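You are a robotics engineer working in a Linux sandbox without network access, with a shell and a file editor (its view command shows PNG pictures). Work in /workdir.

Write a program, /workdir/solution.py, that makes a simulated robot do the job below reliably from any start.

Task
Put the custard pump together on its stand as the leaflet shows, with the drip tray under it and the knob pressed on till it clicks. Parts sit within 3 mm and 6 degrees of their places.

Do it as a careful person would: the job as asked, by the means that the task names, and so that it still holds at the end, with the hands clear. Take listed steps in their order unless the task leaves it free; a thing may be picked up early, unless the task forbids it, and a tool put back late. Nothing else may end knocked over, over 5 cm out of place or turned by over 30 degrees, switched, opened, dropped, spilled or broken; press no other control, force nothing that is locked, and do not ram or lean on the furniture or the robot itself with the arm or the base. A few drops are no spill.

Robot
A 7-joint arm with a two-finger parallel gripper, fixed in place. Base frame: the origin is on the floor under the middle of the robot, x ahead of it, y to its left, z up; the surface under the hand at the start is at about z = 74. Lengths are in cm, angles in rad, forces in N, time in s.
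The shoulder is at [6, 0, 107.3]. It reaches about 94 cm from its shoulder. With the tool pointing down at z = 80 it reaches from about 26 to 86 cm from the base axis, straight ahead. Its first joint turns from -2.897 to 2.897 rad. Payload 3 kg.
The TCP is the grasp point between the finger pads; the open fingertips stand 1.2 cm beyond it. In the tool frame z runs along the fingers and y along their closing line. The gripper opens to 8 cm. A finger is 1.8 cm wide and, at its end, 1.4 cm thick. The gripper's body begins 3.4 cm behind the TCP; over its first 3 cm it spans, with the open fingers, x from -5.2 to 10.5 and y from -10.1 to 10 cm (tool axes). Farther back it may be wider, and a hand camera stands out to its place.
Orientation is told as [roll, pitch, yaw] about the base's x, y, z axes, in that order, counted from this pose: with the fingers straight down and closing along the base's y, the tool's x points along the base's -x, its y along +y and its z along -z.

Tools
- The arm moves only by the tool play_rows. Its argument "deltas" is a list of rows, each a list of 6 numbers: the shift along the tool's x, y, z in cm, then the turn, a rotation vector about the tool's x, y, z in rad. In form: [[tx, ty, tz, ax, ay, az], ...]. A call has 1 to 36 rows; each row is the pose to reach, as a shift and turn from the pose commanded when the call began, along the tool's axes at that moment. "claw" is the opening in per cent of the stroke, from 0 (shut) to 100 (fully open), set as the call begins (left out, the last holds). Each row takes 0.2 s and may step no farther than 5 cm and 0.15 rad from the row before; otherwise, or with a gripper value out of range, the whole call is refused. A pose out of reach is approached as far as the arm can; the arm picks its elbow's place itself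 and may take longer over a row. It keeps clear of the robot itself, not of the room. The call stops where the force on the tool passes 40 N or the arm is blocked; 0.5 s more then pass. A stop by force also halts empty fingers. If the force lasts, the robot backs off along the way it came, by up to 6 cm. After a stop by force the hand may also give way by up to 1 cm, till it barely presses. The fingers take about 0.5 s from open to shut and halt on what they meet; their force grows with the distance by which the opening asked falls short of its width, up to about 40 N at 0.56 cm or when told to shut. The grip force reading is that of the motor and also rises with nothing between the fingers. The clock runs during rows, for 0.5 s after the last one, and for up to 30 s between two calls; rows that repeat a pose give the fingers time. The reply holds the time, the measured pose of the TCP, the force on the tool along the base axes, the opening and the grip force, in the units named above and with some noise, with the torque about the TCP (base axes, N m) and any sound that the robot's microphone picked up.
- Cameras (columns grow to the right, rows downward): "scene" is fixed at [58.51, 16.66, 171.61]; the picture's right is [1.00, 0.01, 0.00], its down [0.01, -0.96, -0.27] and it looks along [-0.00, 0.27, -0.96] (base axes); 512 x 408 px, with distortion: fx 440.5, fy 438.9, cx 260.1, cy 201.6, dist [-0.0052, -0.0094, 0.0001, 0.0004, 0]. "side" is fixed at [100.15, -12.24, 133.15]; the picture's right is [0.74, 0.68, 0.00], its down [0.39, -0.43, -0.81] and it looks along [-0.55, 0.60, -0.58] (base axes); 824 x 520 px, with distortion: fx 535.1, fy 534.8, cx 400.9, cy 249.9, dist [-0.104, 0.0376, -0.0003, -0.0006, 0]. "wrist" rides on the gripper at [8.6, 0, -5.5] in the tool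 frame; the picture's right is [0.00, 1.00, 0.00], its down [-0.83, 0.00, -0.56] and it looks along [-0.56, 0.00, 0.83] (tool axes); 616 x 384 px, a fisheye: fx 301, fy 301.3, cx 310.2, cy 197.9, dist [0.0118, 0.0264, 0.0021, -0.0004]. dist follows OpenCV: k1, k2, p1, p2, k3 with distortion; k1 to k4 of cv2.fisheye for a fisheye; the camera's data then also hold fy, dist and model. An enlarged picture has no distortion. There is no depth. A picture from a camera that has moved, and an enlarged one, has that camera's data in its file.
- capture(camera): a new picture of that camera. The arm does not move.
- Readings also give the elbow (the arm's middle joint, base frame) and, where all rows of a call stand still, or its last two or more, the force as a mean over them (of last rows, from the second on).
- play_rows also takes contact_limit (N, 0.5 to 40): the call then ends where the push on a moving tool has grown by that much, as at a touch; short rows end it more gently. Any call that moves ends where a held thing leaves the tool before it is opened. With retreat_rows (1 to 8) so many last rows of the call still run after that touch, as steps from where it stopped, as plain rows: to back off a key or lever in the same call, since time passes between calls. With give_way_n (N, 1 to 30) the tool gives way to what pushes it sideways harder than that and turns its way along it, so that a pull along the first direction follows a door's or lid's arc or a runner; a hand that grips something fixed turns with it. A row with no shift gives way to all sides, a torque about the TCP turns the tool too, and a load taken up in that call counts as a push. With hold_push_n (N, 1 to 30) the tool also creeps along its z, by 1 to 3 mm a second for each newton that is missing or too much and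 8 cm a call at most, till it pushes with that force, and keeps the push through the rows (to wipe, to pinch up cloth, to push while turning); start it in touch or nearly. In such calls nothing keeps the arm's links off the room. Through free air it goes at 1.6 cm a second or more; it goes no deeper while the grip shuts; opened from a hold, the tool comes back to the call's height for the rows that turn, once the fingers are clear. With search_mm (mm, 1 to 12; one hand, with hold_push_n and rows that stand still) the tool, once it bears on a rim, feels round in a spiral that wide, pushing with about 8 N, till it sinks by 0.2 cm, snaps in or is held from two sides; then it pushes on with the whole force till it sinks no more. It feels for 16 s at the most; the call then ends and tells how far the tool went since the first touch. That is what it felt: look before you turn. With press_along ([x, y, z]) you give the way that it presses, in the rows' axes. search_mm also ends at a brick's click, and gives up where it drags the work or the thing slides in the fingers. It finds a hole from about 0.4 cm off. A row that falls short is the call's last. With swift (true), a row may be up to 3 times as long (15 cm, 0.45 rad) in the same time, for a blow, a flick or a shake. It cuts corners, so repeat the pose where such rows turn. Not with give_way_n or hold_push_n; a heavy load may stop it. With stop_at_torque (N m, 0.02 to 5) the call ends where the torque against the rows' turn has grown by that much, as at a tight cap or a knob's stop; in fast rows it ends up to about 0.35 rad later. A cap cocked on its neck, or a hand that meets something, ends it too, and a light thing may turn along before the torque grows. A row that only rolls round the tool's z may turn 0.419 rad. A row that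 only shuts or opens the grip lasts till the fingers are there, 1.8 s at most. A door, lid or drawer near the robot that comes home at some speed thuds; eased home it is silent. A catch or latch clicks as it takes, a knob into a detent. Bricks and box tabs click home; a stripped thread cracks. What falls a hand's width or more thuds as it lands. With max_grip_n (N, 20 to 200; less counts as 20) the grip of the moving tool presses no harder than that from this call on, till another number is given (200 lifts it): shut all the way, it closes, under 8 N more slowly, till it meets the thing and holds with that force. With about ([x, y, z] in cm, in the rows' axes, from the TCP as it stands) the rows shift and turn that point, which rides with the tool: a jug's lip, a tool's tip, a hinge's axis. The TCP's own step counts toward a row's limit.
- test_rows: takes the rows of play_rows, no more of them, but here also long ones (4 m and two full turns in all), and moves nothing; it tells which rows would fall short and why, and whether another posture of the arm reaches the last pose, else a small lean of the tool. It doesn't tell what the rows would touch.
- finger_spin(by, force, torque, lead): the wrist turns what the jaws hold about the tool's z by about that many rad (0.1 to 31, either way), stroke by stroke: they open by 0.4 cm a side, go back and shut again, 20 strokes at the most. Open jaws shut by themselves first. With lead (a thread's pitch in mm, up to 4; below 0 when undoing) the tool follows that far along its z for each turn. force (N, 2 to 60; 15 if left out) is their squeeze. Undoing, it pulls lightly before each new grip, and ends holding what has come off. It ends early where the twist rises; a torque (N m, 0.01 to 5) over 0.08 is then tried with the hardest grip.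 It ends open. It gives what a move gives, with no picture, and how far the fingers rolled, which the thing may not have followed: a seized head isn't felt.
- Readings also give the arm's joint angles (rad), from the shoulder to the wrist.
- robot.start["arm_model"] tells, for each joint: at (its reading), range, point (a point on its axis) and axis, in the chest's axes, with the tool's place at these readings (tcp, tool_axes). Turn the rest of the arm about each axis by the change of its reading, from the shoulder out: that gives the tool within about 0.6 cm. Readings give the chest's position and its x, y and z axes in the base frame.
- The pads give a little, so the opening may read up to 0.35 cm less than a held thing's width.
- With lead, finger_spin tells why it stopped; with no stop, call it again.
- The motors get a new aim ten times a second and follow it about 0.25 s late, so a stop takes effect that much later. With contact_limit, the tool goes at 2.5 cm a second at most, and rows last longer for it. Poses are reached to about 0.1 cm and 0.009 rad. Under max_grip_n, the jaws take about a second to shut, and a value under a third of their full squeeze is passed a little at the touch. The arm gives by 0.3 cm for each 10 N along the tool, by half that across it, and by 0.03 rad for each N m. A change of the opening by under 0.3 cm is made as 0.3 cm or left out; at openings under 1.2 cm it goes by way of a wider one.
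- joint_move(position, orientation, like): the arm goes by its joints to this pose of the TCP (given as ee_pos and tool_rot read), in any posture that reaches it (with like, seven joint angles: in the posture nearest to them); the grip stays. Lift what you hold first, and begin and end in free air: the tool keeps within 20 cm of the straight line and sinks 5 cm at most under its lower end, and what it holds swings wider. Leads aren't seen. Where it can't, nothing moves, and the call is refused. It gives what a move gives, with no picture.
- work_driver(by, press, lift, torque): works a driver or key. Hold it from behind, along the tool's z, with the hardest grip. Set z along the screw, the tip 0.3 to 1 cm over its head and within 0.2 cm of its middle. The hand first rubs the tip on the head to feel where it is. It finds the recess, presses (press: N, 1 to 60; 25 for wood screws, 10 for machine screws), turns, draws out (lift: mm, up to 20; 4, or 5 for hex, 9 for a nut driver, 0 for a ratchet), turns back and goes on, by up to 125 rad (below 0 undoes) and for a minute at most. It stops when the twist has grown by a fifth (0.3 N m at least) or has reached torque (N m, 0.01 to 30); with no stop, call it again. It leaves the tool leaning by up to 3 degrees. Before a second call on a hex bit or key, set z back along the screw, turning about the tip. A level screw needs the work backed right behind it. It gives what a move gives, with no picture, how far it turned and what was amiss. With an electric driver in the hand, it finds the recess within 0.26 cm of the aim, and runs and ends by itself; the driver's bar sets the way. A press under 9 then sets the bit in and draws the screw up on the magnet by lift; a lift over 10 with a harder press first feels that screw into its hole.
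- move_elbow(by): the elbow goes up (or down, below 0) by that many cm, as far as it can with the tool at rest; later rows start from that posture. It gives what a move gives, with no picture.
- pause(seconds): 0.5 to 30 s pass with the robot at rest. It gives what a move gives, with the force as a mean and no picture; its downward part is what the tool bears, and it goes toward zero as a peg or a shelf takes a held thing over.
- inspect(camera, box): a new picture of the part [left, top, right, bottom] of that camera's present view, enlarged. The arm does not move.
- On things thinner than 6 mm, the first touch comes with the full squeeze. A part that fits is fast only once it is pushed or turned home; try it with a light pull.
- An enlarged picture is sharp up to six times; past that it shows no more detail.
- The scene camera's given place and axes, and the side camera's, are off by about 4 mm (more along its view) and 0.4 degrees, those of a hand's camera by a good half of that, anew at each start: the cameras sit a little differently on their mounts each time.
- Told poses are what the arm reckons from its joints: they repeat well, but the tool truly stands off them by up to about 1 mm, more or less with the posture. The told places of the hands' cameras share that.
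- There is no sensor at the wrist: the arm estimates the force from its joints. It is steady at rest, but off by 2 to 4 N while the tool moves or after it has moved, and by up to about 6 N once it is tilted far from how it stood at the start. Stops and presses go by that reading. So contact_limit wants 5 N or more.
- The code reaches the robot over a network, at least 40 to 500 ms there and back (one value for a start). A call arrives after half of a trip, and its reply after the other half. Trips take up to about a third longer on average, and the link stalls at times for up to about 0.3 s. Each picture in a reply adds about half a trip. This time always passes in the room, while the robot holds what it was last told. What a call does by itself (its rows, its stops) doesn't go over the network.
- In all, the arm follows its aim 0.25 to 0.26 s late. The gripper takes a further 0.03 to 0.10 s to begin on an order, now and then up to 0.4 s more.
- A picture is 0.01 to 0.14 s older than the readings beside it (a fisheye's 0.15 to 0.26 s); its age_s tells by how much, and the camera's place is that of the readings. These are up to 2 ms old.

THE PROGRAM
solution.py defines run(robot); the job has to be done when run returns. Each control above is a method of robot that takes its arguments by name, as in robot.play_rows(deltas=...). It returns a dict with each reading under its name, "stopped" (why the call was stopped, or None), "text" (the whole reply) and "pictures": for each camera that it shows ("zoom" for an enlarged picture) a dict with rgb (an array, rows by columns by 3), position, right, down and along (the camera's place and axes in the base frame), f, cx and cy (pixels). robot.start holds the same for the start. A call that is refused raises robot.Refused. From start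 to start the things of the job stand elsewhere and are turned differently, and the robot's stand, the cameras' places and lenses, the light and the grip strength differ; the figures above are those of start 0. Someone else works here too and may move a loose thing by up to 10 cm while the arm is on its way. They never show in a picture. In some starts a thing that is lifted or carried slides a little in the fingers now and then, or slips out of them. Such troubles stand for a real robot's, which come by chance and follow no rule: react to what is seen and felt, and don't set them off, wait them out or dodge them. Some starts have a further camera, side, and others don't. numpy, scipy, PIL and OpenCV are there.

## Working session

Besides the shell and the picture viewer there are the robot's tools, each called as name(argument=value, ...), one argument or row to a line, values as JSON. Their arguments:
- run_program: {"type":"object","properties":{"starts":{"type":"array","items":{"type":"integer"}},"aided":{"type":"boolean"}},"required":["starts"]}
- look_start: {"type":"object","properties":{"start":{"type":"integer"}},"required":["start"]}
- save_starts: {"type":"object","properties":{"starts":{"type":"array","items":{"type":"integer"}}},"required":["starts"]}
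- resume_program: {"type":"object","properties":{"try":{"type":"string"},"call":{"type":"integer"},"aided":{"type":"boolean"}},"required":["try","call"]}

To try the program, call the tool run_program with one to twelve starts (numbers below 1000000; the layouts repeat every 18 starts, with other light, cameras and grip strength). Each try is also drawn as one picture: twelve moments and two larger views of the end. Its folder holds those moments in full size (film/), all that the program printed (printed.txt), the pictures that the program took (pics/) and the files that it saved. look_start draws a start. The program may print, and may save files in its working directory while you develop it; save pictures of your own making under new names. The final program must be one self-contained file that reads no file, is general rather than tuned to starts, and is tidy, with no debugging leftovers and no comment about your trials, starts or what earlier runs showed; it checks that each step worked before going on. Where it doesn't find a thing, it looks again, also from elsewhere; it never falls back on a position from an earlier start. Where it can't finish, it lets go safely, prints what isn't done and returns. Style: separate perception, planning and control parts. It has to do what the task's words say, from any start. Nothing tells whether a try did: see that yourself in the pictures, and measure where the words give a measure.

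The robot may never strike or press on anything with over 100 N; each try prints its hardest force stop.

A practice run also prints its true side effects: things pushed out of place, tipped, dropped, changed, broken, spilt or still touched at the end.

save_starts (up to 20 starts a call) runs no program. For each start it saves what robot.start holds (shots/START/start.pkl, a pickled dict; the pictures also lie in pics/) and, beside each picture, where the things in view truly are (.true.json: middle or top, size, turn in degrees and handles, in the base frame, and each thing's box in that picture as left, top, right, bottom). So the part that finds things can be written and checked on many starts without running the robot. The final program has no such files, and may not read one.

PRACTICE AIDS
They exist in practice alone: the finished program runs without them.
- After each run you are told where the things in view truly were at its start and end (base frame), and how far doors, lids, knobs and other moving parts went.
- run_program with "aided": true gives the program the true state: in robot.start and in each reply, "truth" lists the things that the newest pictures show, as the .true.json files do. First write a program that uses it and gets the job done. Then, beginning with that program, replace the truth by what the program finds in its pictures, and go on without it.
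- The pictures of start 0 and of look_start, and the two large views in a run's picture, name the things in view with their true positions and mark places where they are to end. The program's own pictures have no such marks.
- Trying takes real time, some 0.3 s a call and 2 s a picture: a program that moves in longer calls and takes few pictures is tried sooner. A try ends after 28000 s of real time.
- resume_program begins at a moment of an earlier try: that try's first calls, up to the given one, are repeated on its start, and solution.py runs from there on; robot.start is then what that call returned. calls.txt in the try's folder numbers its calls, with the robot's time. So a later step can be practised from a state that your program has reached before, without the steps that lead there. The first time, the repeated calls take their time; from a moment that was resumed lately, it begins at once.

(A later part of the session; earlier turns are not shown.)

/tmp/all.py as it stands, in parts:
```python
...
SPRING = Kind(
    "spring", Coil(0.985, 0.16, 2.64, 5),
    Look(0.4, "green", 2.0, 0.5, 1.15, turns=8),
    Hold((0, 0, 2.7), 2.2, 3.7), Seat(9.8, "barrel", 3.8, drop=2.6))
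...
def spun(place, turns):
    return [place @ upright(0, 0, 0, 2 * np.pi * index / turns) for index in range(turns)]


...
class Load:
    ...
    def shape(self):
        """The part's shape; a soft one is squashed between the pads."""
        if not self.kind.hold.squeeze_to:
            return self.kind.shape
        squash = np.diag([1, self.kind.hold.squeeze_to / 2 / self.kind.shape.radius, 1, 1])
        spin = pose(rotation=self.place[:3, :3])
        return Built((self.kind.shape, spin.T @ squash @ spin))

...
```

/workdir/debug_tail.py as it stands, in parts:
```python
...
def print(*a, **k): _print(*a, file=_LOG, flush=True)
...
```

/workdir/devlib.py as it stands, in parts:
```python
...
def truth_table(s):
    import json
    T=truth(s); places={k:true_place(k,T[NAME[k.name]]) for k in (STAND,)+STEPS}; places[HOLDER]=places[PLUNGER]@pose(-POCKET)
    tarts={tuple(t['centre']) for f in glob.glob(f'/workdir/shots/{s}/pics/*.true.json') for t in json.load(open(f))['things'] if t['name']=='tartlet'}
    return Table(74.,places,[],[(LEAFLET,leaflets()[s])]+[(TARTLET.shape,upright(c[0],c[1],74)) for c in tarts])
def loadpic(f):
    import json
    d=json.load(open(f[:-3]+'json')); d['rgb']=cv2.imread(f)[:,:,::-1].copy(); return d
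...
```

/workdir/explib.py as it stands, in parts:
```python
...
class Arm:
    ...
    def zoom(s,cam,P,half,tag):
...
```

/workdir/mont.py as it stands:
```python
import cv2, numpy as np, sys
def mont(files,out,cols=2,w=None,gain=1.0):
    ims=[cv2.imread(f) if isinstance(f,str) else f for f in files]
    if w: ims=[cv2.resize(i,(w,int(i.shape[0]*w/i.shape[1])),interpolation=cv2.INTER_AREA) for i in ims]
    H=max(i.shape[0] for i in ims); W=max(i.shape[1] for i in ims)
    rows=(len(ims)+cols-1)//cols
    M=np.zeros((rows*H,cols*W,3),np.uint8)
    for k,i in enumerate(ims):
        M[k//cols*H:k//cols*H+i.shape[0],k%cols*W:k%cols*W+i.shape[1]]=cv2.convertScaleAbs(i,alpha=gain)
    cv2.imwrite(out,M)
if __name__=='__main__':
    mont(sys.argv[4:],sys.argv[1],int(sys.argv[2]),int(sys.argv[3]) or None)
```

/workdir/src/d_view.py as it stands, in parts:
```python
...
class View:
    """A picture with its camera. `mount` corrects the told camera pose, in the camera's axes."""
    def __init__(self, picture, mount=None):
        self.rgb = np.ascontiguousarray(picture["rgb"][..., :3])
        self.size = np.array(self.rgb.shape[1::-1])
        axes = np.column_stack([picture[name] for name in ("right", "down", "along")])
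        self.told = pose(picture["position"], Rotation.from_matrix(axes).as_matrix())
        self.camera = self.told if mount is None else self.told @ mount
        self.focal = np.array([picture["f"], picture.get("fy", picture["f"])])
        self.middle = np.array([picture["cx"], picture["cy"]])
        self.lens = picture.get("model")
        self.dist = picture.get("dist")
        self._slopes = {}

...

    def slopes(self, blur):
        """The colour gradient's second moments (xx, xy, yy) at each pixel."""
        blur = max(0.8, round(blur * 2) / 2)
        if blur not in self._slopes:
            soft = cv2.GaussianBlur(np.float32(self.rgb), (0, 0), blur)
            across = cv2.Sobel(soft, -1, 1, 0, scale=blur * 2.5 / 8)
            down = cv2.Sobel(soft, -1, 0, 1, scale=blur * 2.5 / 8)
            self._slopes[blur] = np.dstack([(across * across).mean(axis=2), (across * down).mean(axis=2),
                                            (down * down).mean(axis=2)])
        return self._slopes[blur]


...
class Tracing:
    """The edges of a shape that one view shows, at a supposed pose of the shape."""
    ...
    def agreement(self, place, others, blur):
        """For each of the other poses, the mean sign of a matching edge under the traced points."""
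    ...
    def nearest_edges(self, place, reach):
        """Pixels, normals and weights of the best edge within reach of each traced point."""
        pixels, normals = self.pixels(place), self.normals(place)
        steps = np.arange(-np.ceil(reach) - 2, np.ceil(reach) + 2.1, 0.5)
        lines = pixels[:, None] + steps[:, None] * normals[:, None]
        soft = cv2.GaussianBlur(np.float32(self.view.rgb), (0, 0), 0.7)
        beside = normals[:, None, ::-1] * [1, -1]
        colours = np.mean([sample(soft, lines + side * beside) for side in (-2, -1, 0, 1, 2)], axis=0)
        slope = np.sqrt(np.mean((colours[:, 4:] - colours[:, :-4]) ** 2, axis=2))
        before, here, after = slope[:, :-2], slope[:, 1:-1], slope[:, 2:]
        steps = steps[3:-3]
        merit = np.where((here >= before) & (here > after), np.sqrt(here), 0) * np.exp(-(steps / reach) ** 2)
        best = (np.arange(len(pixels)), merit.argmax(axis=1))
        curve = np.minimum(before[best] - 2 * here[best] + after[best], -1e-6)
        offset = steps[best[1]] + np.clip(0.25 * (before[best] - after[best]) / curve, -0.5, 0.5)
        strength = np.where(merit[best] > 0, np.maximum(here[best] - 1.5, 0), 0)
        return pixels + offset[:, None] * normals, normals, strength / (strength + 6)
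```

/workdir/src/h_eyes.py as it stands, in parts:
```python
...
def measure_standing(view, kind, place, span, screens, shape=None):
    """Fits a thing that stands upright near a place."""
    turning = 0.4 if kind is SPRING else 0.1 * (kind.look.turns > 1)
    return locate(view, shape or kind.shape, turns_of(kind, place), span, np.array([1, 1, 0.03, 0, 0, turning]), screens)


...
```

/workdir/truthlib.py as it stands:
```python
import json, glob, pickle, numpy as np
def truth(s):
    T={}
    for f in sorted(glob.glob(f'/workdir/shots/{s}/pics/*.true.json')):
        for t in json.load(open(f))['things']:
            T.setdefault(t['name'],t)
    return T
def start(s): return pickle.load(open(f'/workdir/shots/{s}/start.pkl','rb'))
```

```bash
cd /workdir && cat > L <<'E'
#!/bin/bash
# L run start [from-pattern]: short log
f=$(ls -d /workdir/runs/$1_start$2)/log.txt
grep -v "inspect\|capture\|^  #.*joint\[\|find wide\|find zoom\|placed\|^  File\|^    [ ~^a-z]" $f | cut -c1-${W:-150}
E
chmod +x L; ./L 013 0 | tail -22; ./L 013 6 | grep -A22 "FIT drip"; ./L 013 6 | grep -v "play_" | tail -32; a=runs/013_start0; b=runs/013_start6; python3 mont.py /tmp/a.png 3 600 $(ls $a/fit*stand.jpg | tail -1) $(ls $b/fit*stand.jpg | head -1)  $b/fit*seat_tray.jpg $b/fit*spring.jpg $b/fit*seat_ring.jpg $b/fit*seat_barrel.jpg
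```

```text
PICK drip tray (after #37)
  #38 play_[1] {'claw': 40.0} t59 [30.37, 56.88, 84.97] F[-0.2, 0.7, 0.4] w3.22/0 q3=0.06 
  #39 play_[4]  t61 [30.46, 56.9, 87.48] F[-0.6, -0.2, 0.7] w3.22/0 q3=0.07 
  #41 play_[5]  t69 [69.29, 14.99, 82.77] F[1.8, 2.3, 0.9] w3.22/0 q3=-0.00 
   standing drip tray 0.55 moved [ 0.08 -0.04 -0.04] err [ 0.   -0.01 -0.02] tilt 0.0/0 yaw -0.4
  #43 play_[5]  t72 [69.42, 14.93, 80.21] F[0.1, 0.9, 1.2] w3.22/0 q3=-0.00 
  #44 play_[12] {'contact_limit': 7} t75 [69.43, 14.88, 75.72] F[-0.2, 0.4, 0.5] w3.22/0 q3=0.01 
  #45 play_[1] {'claw': 0.0} t76 [69.43, 14.88, 75.73] F[-0.1, 0.4, 0.6] w1.33/40 q3=0.01 
   standing drip tray 0.50 moved [ 0.   -0.01 -0.05] err [ 0.01 -0.01 -0.07] tilt 0.0/0 yaw 0.0
  #47 play_[6]  t79 [69.42, 14.87, 79.26] F[1.3, 1.3, -0.5] w1.33/40 q3=0.00 
  #48 play_[29]  t86 [55.92, 22.91, 97.14] F[0.8, 0.6, 0.6] w1.33/40 q3=0.28 
  #49 play_[29]  t93 [38.81, 26.37, 97.17] F[-1.3, 0.3, -0.3] w1.33/40 q3=0.22 
   held drip tray 0.49/0.50 slid [-0.01 -0.04  0.03] turn [-0.03  0.01 -0.01] err [-0.01  0.04 -0.09] tilt 0.4/0 yaw -0.3
MEASURE_BASE drip tray (after #50)
   standing stand -0.01 moved [-0.17  1.25  0.  ] err [-0.21  1.32  0.02] tilt 0.0/0 yaw 0.8
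TROUBLE in measure_base the stand is not where it was
TROUBLE in fit the stand is not where it was
Traceback (most recent call last):
<run_path>.Trouble: the stand is not where it was

real time 83 cpu 14
FIT drip tray (after #40)
PICK drip tray (after #40)
  #41 play_[1] {'claw': 40.0} t64 [35.81, 54.46, 85.04] F[2.0, 0.5, 0.1] w3.19/0 q3=0.08 
  #44 play_[4]  t70 [38.43, 32.61, 82.59] F[1.1, 0.4, 1.7] w3.19/0 q3=0.05 
   standing drip tray 0.42 moved [-0.06 -0.03  0.  ] err [ 0.02  0.04 -0.04] tilt 0.0/0 yaw 0.5
  #46 play_[5]  t72 [38.3, 32.52, 80.13] F[1.4, 1.3, 0.8] w3.19/0 q3=0.08 
  #47 play_[12] {'contact_limit': 7} t76 [38.26, 32.51, 75.62] F[1.0, 0.1, 0.5] w3.19/0 q3=0.14 
  #48 play_[1] {'claw': 0.0} t77 [38.27, 32.51, 75.63] F[1.2, 0.1, 0.5] w1.33/36 q3=0.14 
   standing drip tray 0.23 moved [ 0.06 -0.24  0.02] err [ 0.09 -0.19 -0.02] tilt 0.0/0 yaw 1.0
  #50 play_[6]  t80 [38.26, 32.51, 79.12] F[1.0, 1.0, -0.7] w1.33/36 q3=0.10 
  #51 play_[22]  t86 [48.85, 29.35, 91.58] F[0.0, 0.1, -0.4] w1.33/36 q3=-0.07 
   held drip tray 0.28/0.23 slid [-0.06  0.03  0.05] turn [-0.24  0.34  0.03] err [-0.19  0.02 -0.03] tilt 0.4/0 yaw 0.8
MEASURE_BASE drip tray (after #52)
   standing stand 0.30 moved [ 0.01 -0.02 -0.02] err [ 0.13  0.17 -0.06] tilt 0.0/0 yaw 0.1
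  #54 play_[6]  t89 [48.66, 29.38, 82.52] F[1.3, 0.0, 1.6] w1.33/35 q3=-0.07 
  #55 play_[5]  t91 [48.69, 29.4, 79.02] F[0.6, 1.2, 1.4] w1.33/36 q3=-0.02 
  #56 play_[3] {'contact_limit': 7} t92 [48.78, 29.4, 78.52] F[0.3, -0.2, 0.3] w1.33/36 q3=-0.02 
  #57 play_[22] {'contact_limit': 7} t98 [54.1, 34.09, 78.52] F[0.2, -1.7, -0.5] w1.33/36 q3=-0.06 
  #58 play_[6] {'contact_limit': 7} t100 [54.23, 34.21, 77.67] F[1.0, 0.5, 0.8] w1.33/36 q3=-0.05 stopped in row 5: CONTACT
  #59 play_[3] {'contact_limit': 7} t101 [54.18, 34.16, 77.31] F[0.5, 0.0, 4.3] w1.33/36 q3=-0.03 
  #60 play_[1] {'claw': 40.0} t103 [54.17, 34.18, 77.31] F[0.2, 0.6, 0.0] w3.23/0 q3=-0.03 
  #61 play_[8]  t105 [54.12, 34.07, 84.05] F[2.0, 0.4, -0.3] w3.23/0 q3=-0.07 
   seated drip tray 0.26 off seat [-0.1   0.59  0.01] err [ 0.11  0.35 -0.46] tilt 1.2/3 yaw 1.5
MEASURE_BASE nozzle (after #72)
   standing stand 0.30 moved [-0.06 -0.03 -0.02] err [ 0.07  0.14 -0.08] tilt 0.0/0 yaw 0.1
   seated nozzle 0.34 off seat [-0.02 -0.03  0.06] err [ 0.03  0.09 -0.02] tilt 0.2/0
   SEATED nozzle [58.4, 37.8, 81.4] [79.0, 83.8] 0 stand [59.9, 39.1, 77.8]
FIT seal ring (after #80)
PICK seal ring (after #80)
   standing seal ring 0.34 moved [-0.3  -0.16  0.03] err [ 0.04  0.1  -0.02] tilt 0.0/0
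   standing seal ring 0.07 moved [0.09 0.07 0.  ] err [ 0.24  0.18 -0.01] tilt 0.0/0
   held seal ring 0.06/0.07 slid [ 0.04 -0.07  0.05] turn [-0.  0. -0.] err [-0.04  0.24 -0.01] tilt 0.4/0
MEASURE_BASE seal ring (after #91)
   standing nozzle 0.36 moved [-0.06 -0.01  0.03] err [ 0.    0.12 -0.05] tilt 0.0/0
   seated seal ring 0.15 off seat [0.04 0.04 1.3 ] err [-0.05  0.25 -0.09] tilt 1.2/14
   SEATED seal ring [58.5, 37.7, 83.3] [82.3, 84.3] 14 stand [59.9, 39.1, 77.8]
FIT barrel (after #100)
PICK barrel (after #100)
   standing barrel 0.28 moved [-0.26 -0.13 -0.01] err [ 0.07  0.1  -0.06] tilt 0.0/0
   standing barrel 0.33 moved [ 0.   -0.05 -0.01] err [ 0.07  0.04 -0.06] tilt 0.0/0
   held barrel 0.43/0.33 slid [-0.01 -0.03 -0.06] turn [-0.06 -0.01 -0.  ] err [-0.03  0.14 -0.05] tilt 0.2/0
MEASURE_BASE barrel (after #111)
   standing nozzle 0.32 moved [ 0.03 -0.04  0.02] err [ 0.03  0.08 -0.04] tilt 0.0/0
   seated barrel 0.39 off seat [-0.    0.01  0.04] err [ 0.03  0.08 -0.04] tilt 0.2/0
   SEATED barrel [58.4, 37.8, 85.0] [82.4, 87.6] 0 stand [59.9, 39.1, 77.8]
FIT spring (after #119)
PICK spring (after #119)
   standing spring 0.14 moved [-0.2  -0.04  0.  ] err [ 0.    0.19 -0.04] tilt 0.0/0
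TROUBLE in pick the spring is not where it was
TROUBLE in fit the spring is not where it was
Traceback (most recent call last):
<run_path>.Trouble: the spring is not where it was

real time 206 cpu 26
```

View /tmp/a.png

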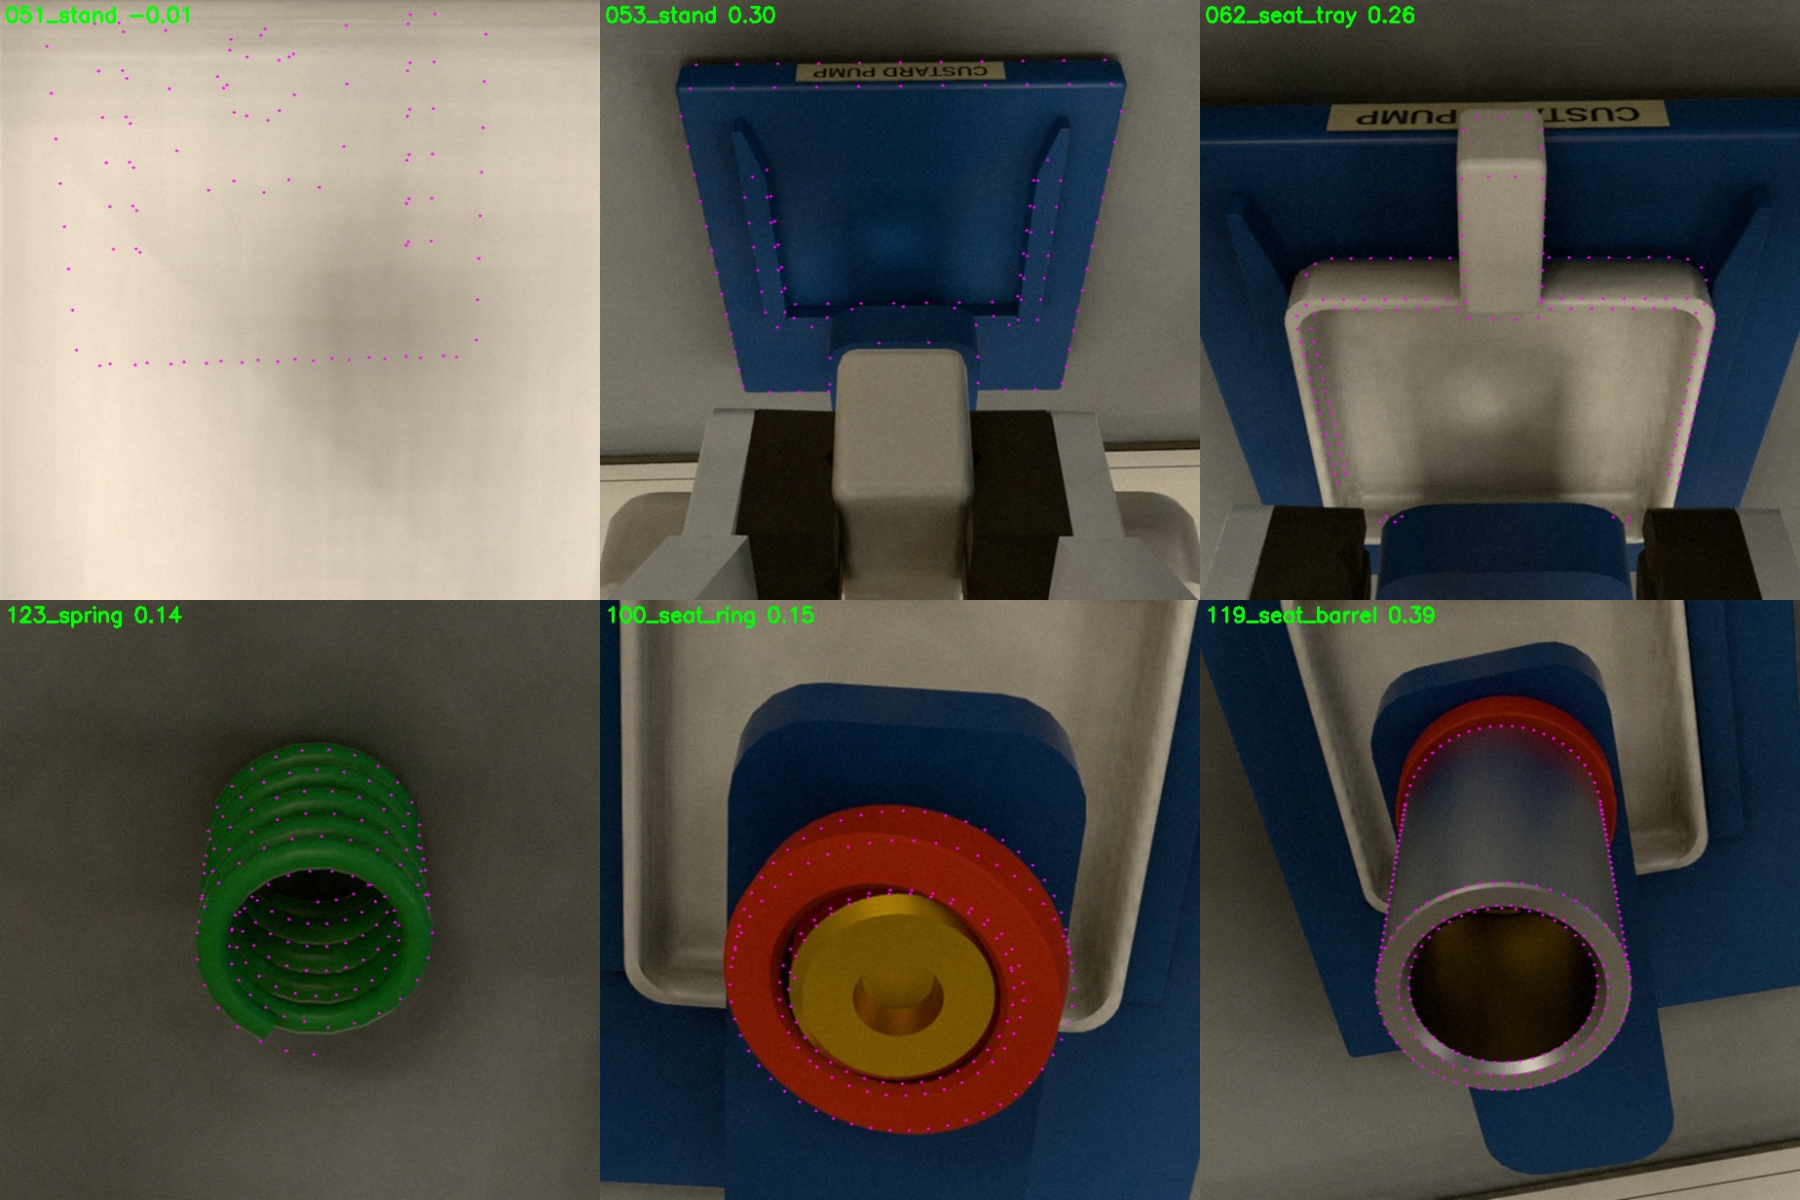

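```bash
cd /workdir && df -h /workdir | tail -1; du -sh runs; python3 - <<'E'
p='src/d_view.py'; s=open(p).read()
s=s.replace('''        self.size = np.array(self.rgb.shape[1::-1])
''','''        self.size = np.array(self.rgb.shape[1::-1])
        self.gain = float(np.clip(130 / (np.percentile(self.rgb[::8, ::8], 70) + 1), 1, 3))
''')
s=s.replace('''            soft = cv2.GaussianBlur(np.float32(self.rgb), (0, 0), blur)
''','''            soft = self.softened(blur)
''')
s=s.replace('''    def slopes(self, blur):''','''    def softened(self, blur):
        """The picture blurred and, where it is dim, brightened."""
        return cv2.GaussianBlur(np.float32(self.rgb) * self.gain, (0, 0), blur)

    def slopes(self, blur):''')
s=s.replace("soft = cv2.GaussianBlur(np.float32(self.view.rgb), (0, 0), 0.7)","soft = self.view.softened(0.7)")
open(p,'w').write(s)
E
cat > /tmp/t.py <<'E'
exec(open('/workdir/devlib.py').read())
import json
d='/workdir/runs/013_start6/'
log=open(d+'log.txt').read().split('\n')
ins=[l for l in log if 'inspect' in l]; files=sorted(glob.glob(d+'pics/*zoom.png')); idx={int(l.split()[0][1:]):f for l,f in zip(ins,files)}
print(len(ins),len(files)); print([l for l in log if 'mount' in l]); print([l for l in log if 'standing' in l or 'inspect wrist' in l][-26:])
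pickle.dump(idx,open('/tmp/idx.pkl','wb'))
T=truth_table(6)
v=View(loadpic(idx[123])); print(v.gain)
for sp in spun(T.places[SPRING],1):
    m=measure_standing(v,SPRING,sp,1.2,None); print(m.score,m.place[:3,3])
for b in (1,1.5,2,3): print(b,Tracing(v,SPRING.shape,m.place).agreement(m.place,m.place[None],b))
E
python3 /tmp/t.py;  python3 mont.py /tmp/a.png 3 600 runs/013_start6/fit_0[4-9]*{ring,tray}.jpg
```

```text
/dev/vda        252G  1.9G   80G   3% /
376M	runs
41 41
['   mount [-0.02  0.24 -0.24] [-0.17 -0.44  0.14] place [36.44 54.44 73.95] wobble 0.028']
['  #65 inspect wrist', '   standing nozzle 0.27 moved [-0.1  -0.04 -0.01] err [-0.02  0.13 -0.05] tilt 0.0/0', '  #69 inspect wrist', '   standing nozzle 0.28 moved [ 0.03 -0.05  0.03] err [ 0.01  0.07 -0.02] tilt 0.0/0', '  #72 inspect wrist', '  #73 inspect wrist', '   standing stand 0.30 moved [-0.06 -0.03 -0.02] err [ 0.07  0.14 -0.08] tilt 0.0/0 yaw 0.1', '  #80 inspect wrist', '  #84 inspect wrist', '   standing seal ring 0.34 moved [-0.3  -0.16  0.03] err [ 0.04  0.1  -0.02] tilt 0.0/0', '  #88 inspect wrist', '   standing seal ring 0.07 moved [0.09 0.07 0.  ] err [ 0.24  0.18 -0.01] tilt 0.0/0', '  #91 inspect wrist', '  #92 inspect wrist', '   standing nozzle 0.36 moved [-0.06 -0.01  0.03] err [ 0.    0.12 -0.05] tilt 0.0/0', '  #100 inspect wrist', '  #104 inspect wrist', '   standing barrel 0.28 moved [-0.26 -0.13 -0.01] err [ 0.07  0.1  -0.06] tilt 0.0/0', '  #108 inspect wrist', '   standing barrel 0.33 moved [ 0.   -0.05 -0.01] err [ 0.07  0.04 -0.06] tilt 0.0/0', '  #111 inspect wrist', '  #112 inspect wrist', '   standing nozzle 0.32 moved [ 0.03 -0.04  0.02] err [ 0.03  0.08 -0.04] tilt 0.0/0', '  #119 inspect wrist', '  #123 inspect wrist', '   standing spring 0.14 moved [-0.2  -0.04  0.  ] err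 [ 0.    0.19 -0.04] tilt 0.0/0']
1.9402985074626866
0.19701626896858215 [59.88 23.94 74.  ]
1 [0.2]
1.5 [0.24]
2 [0.27]
3 [0.3]
```

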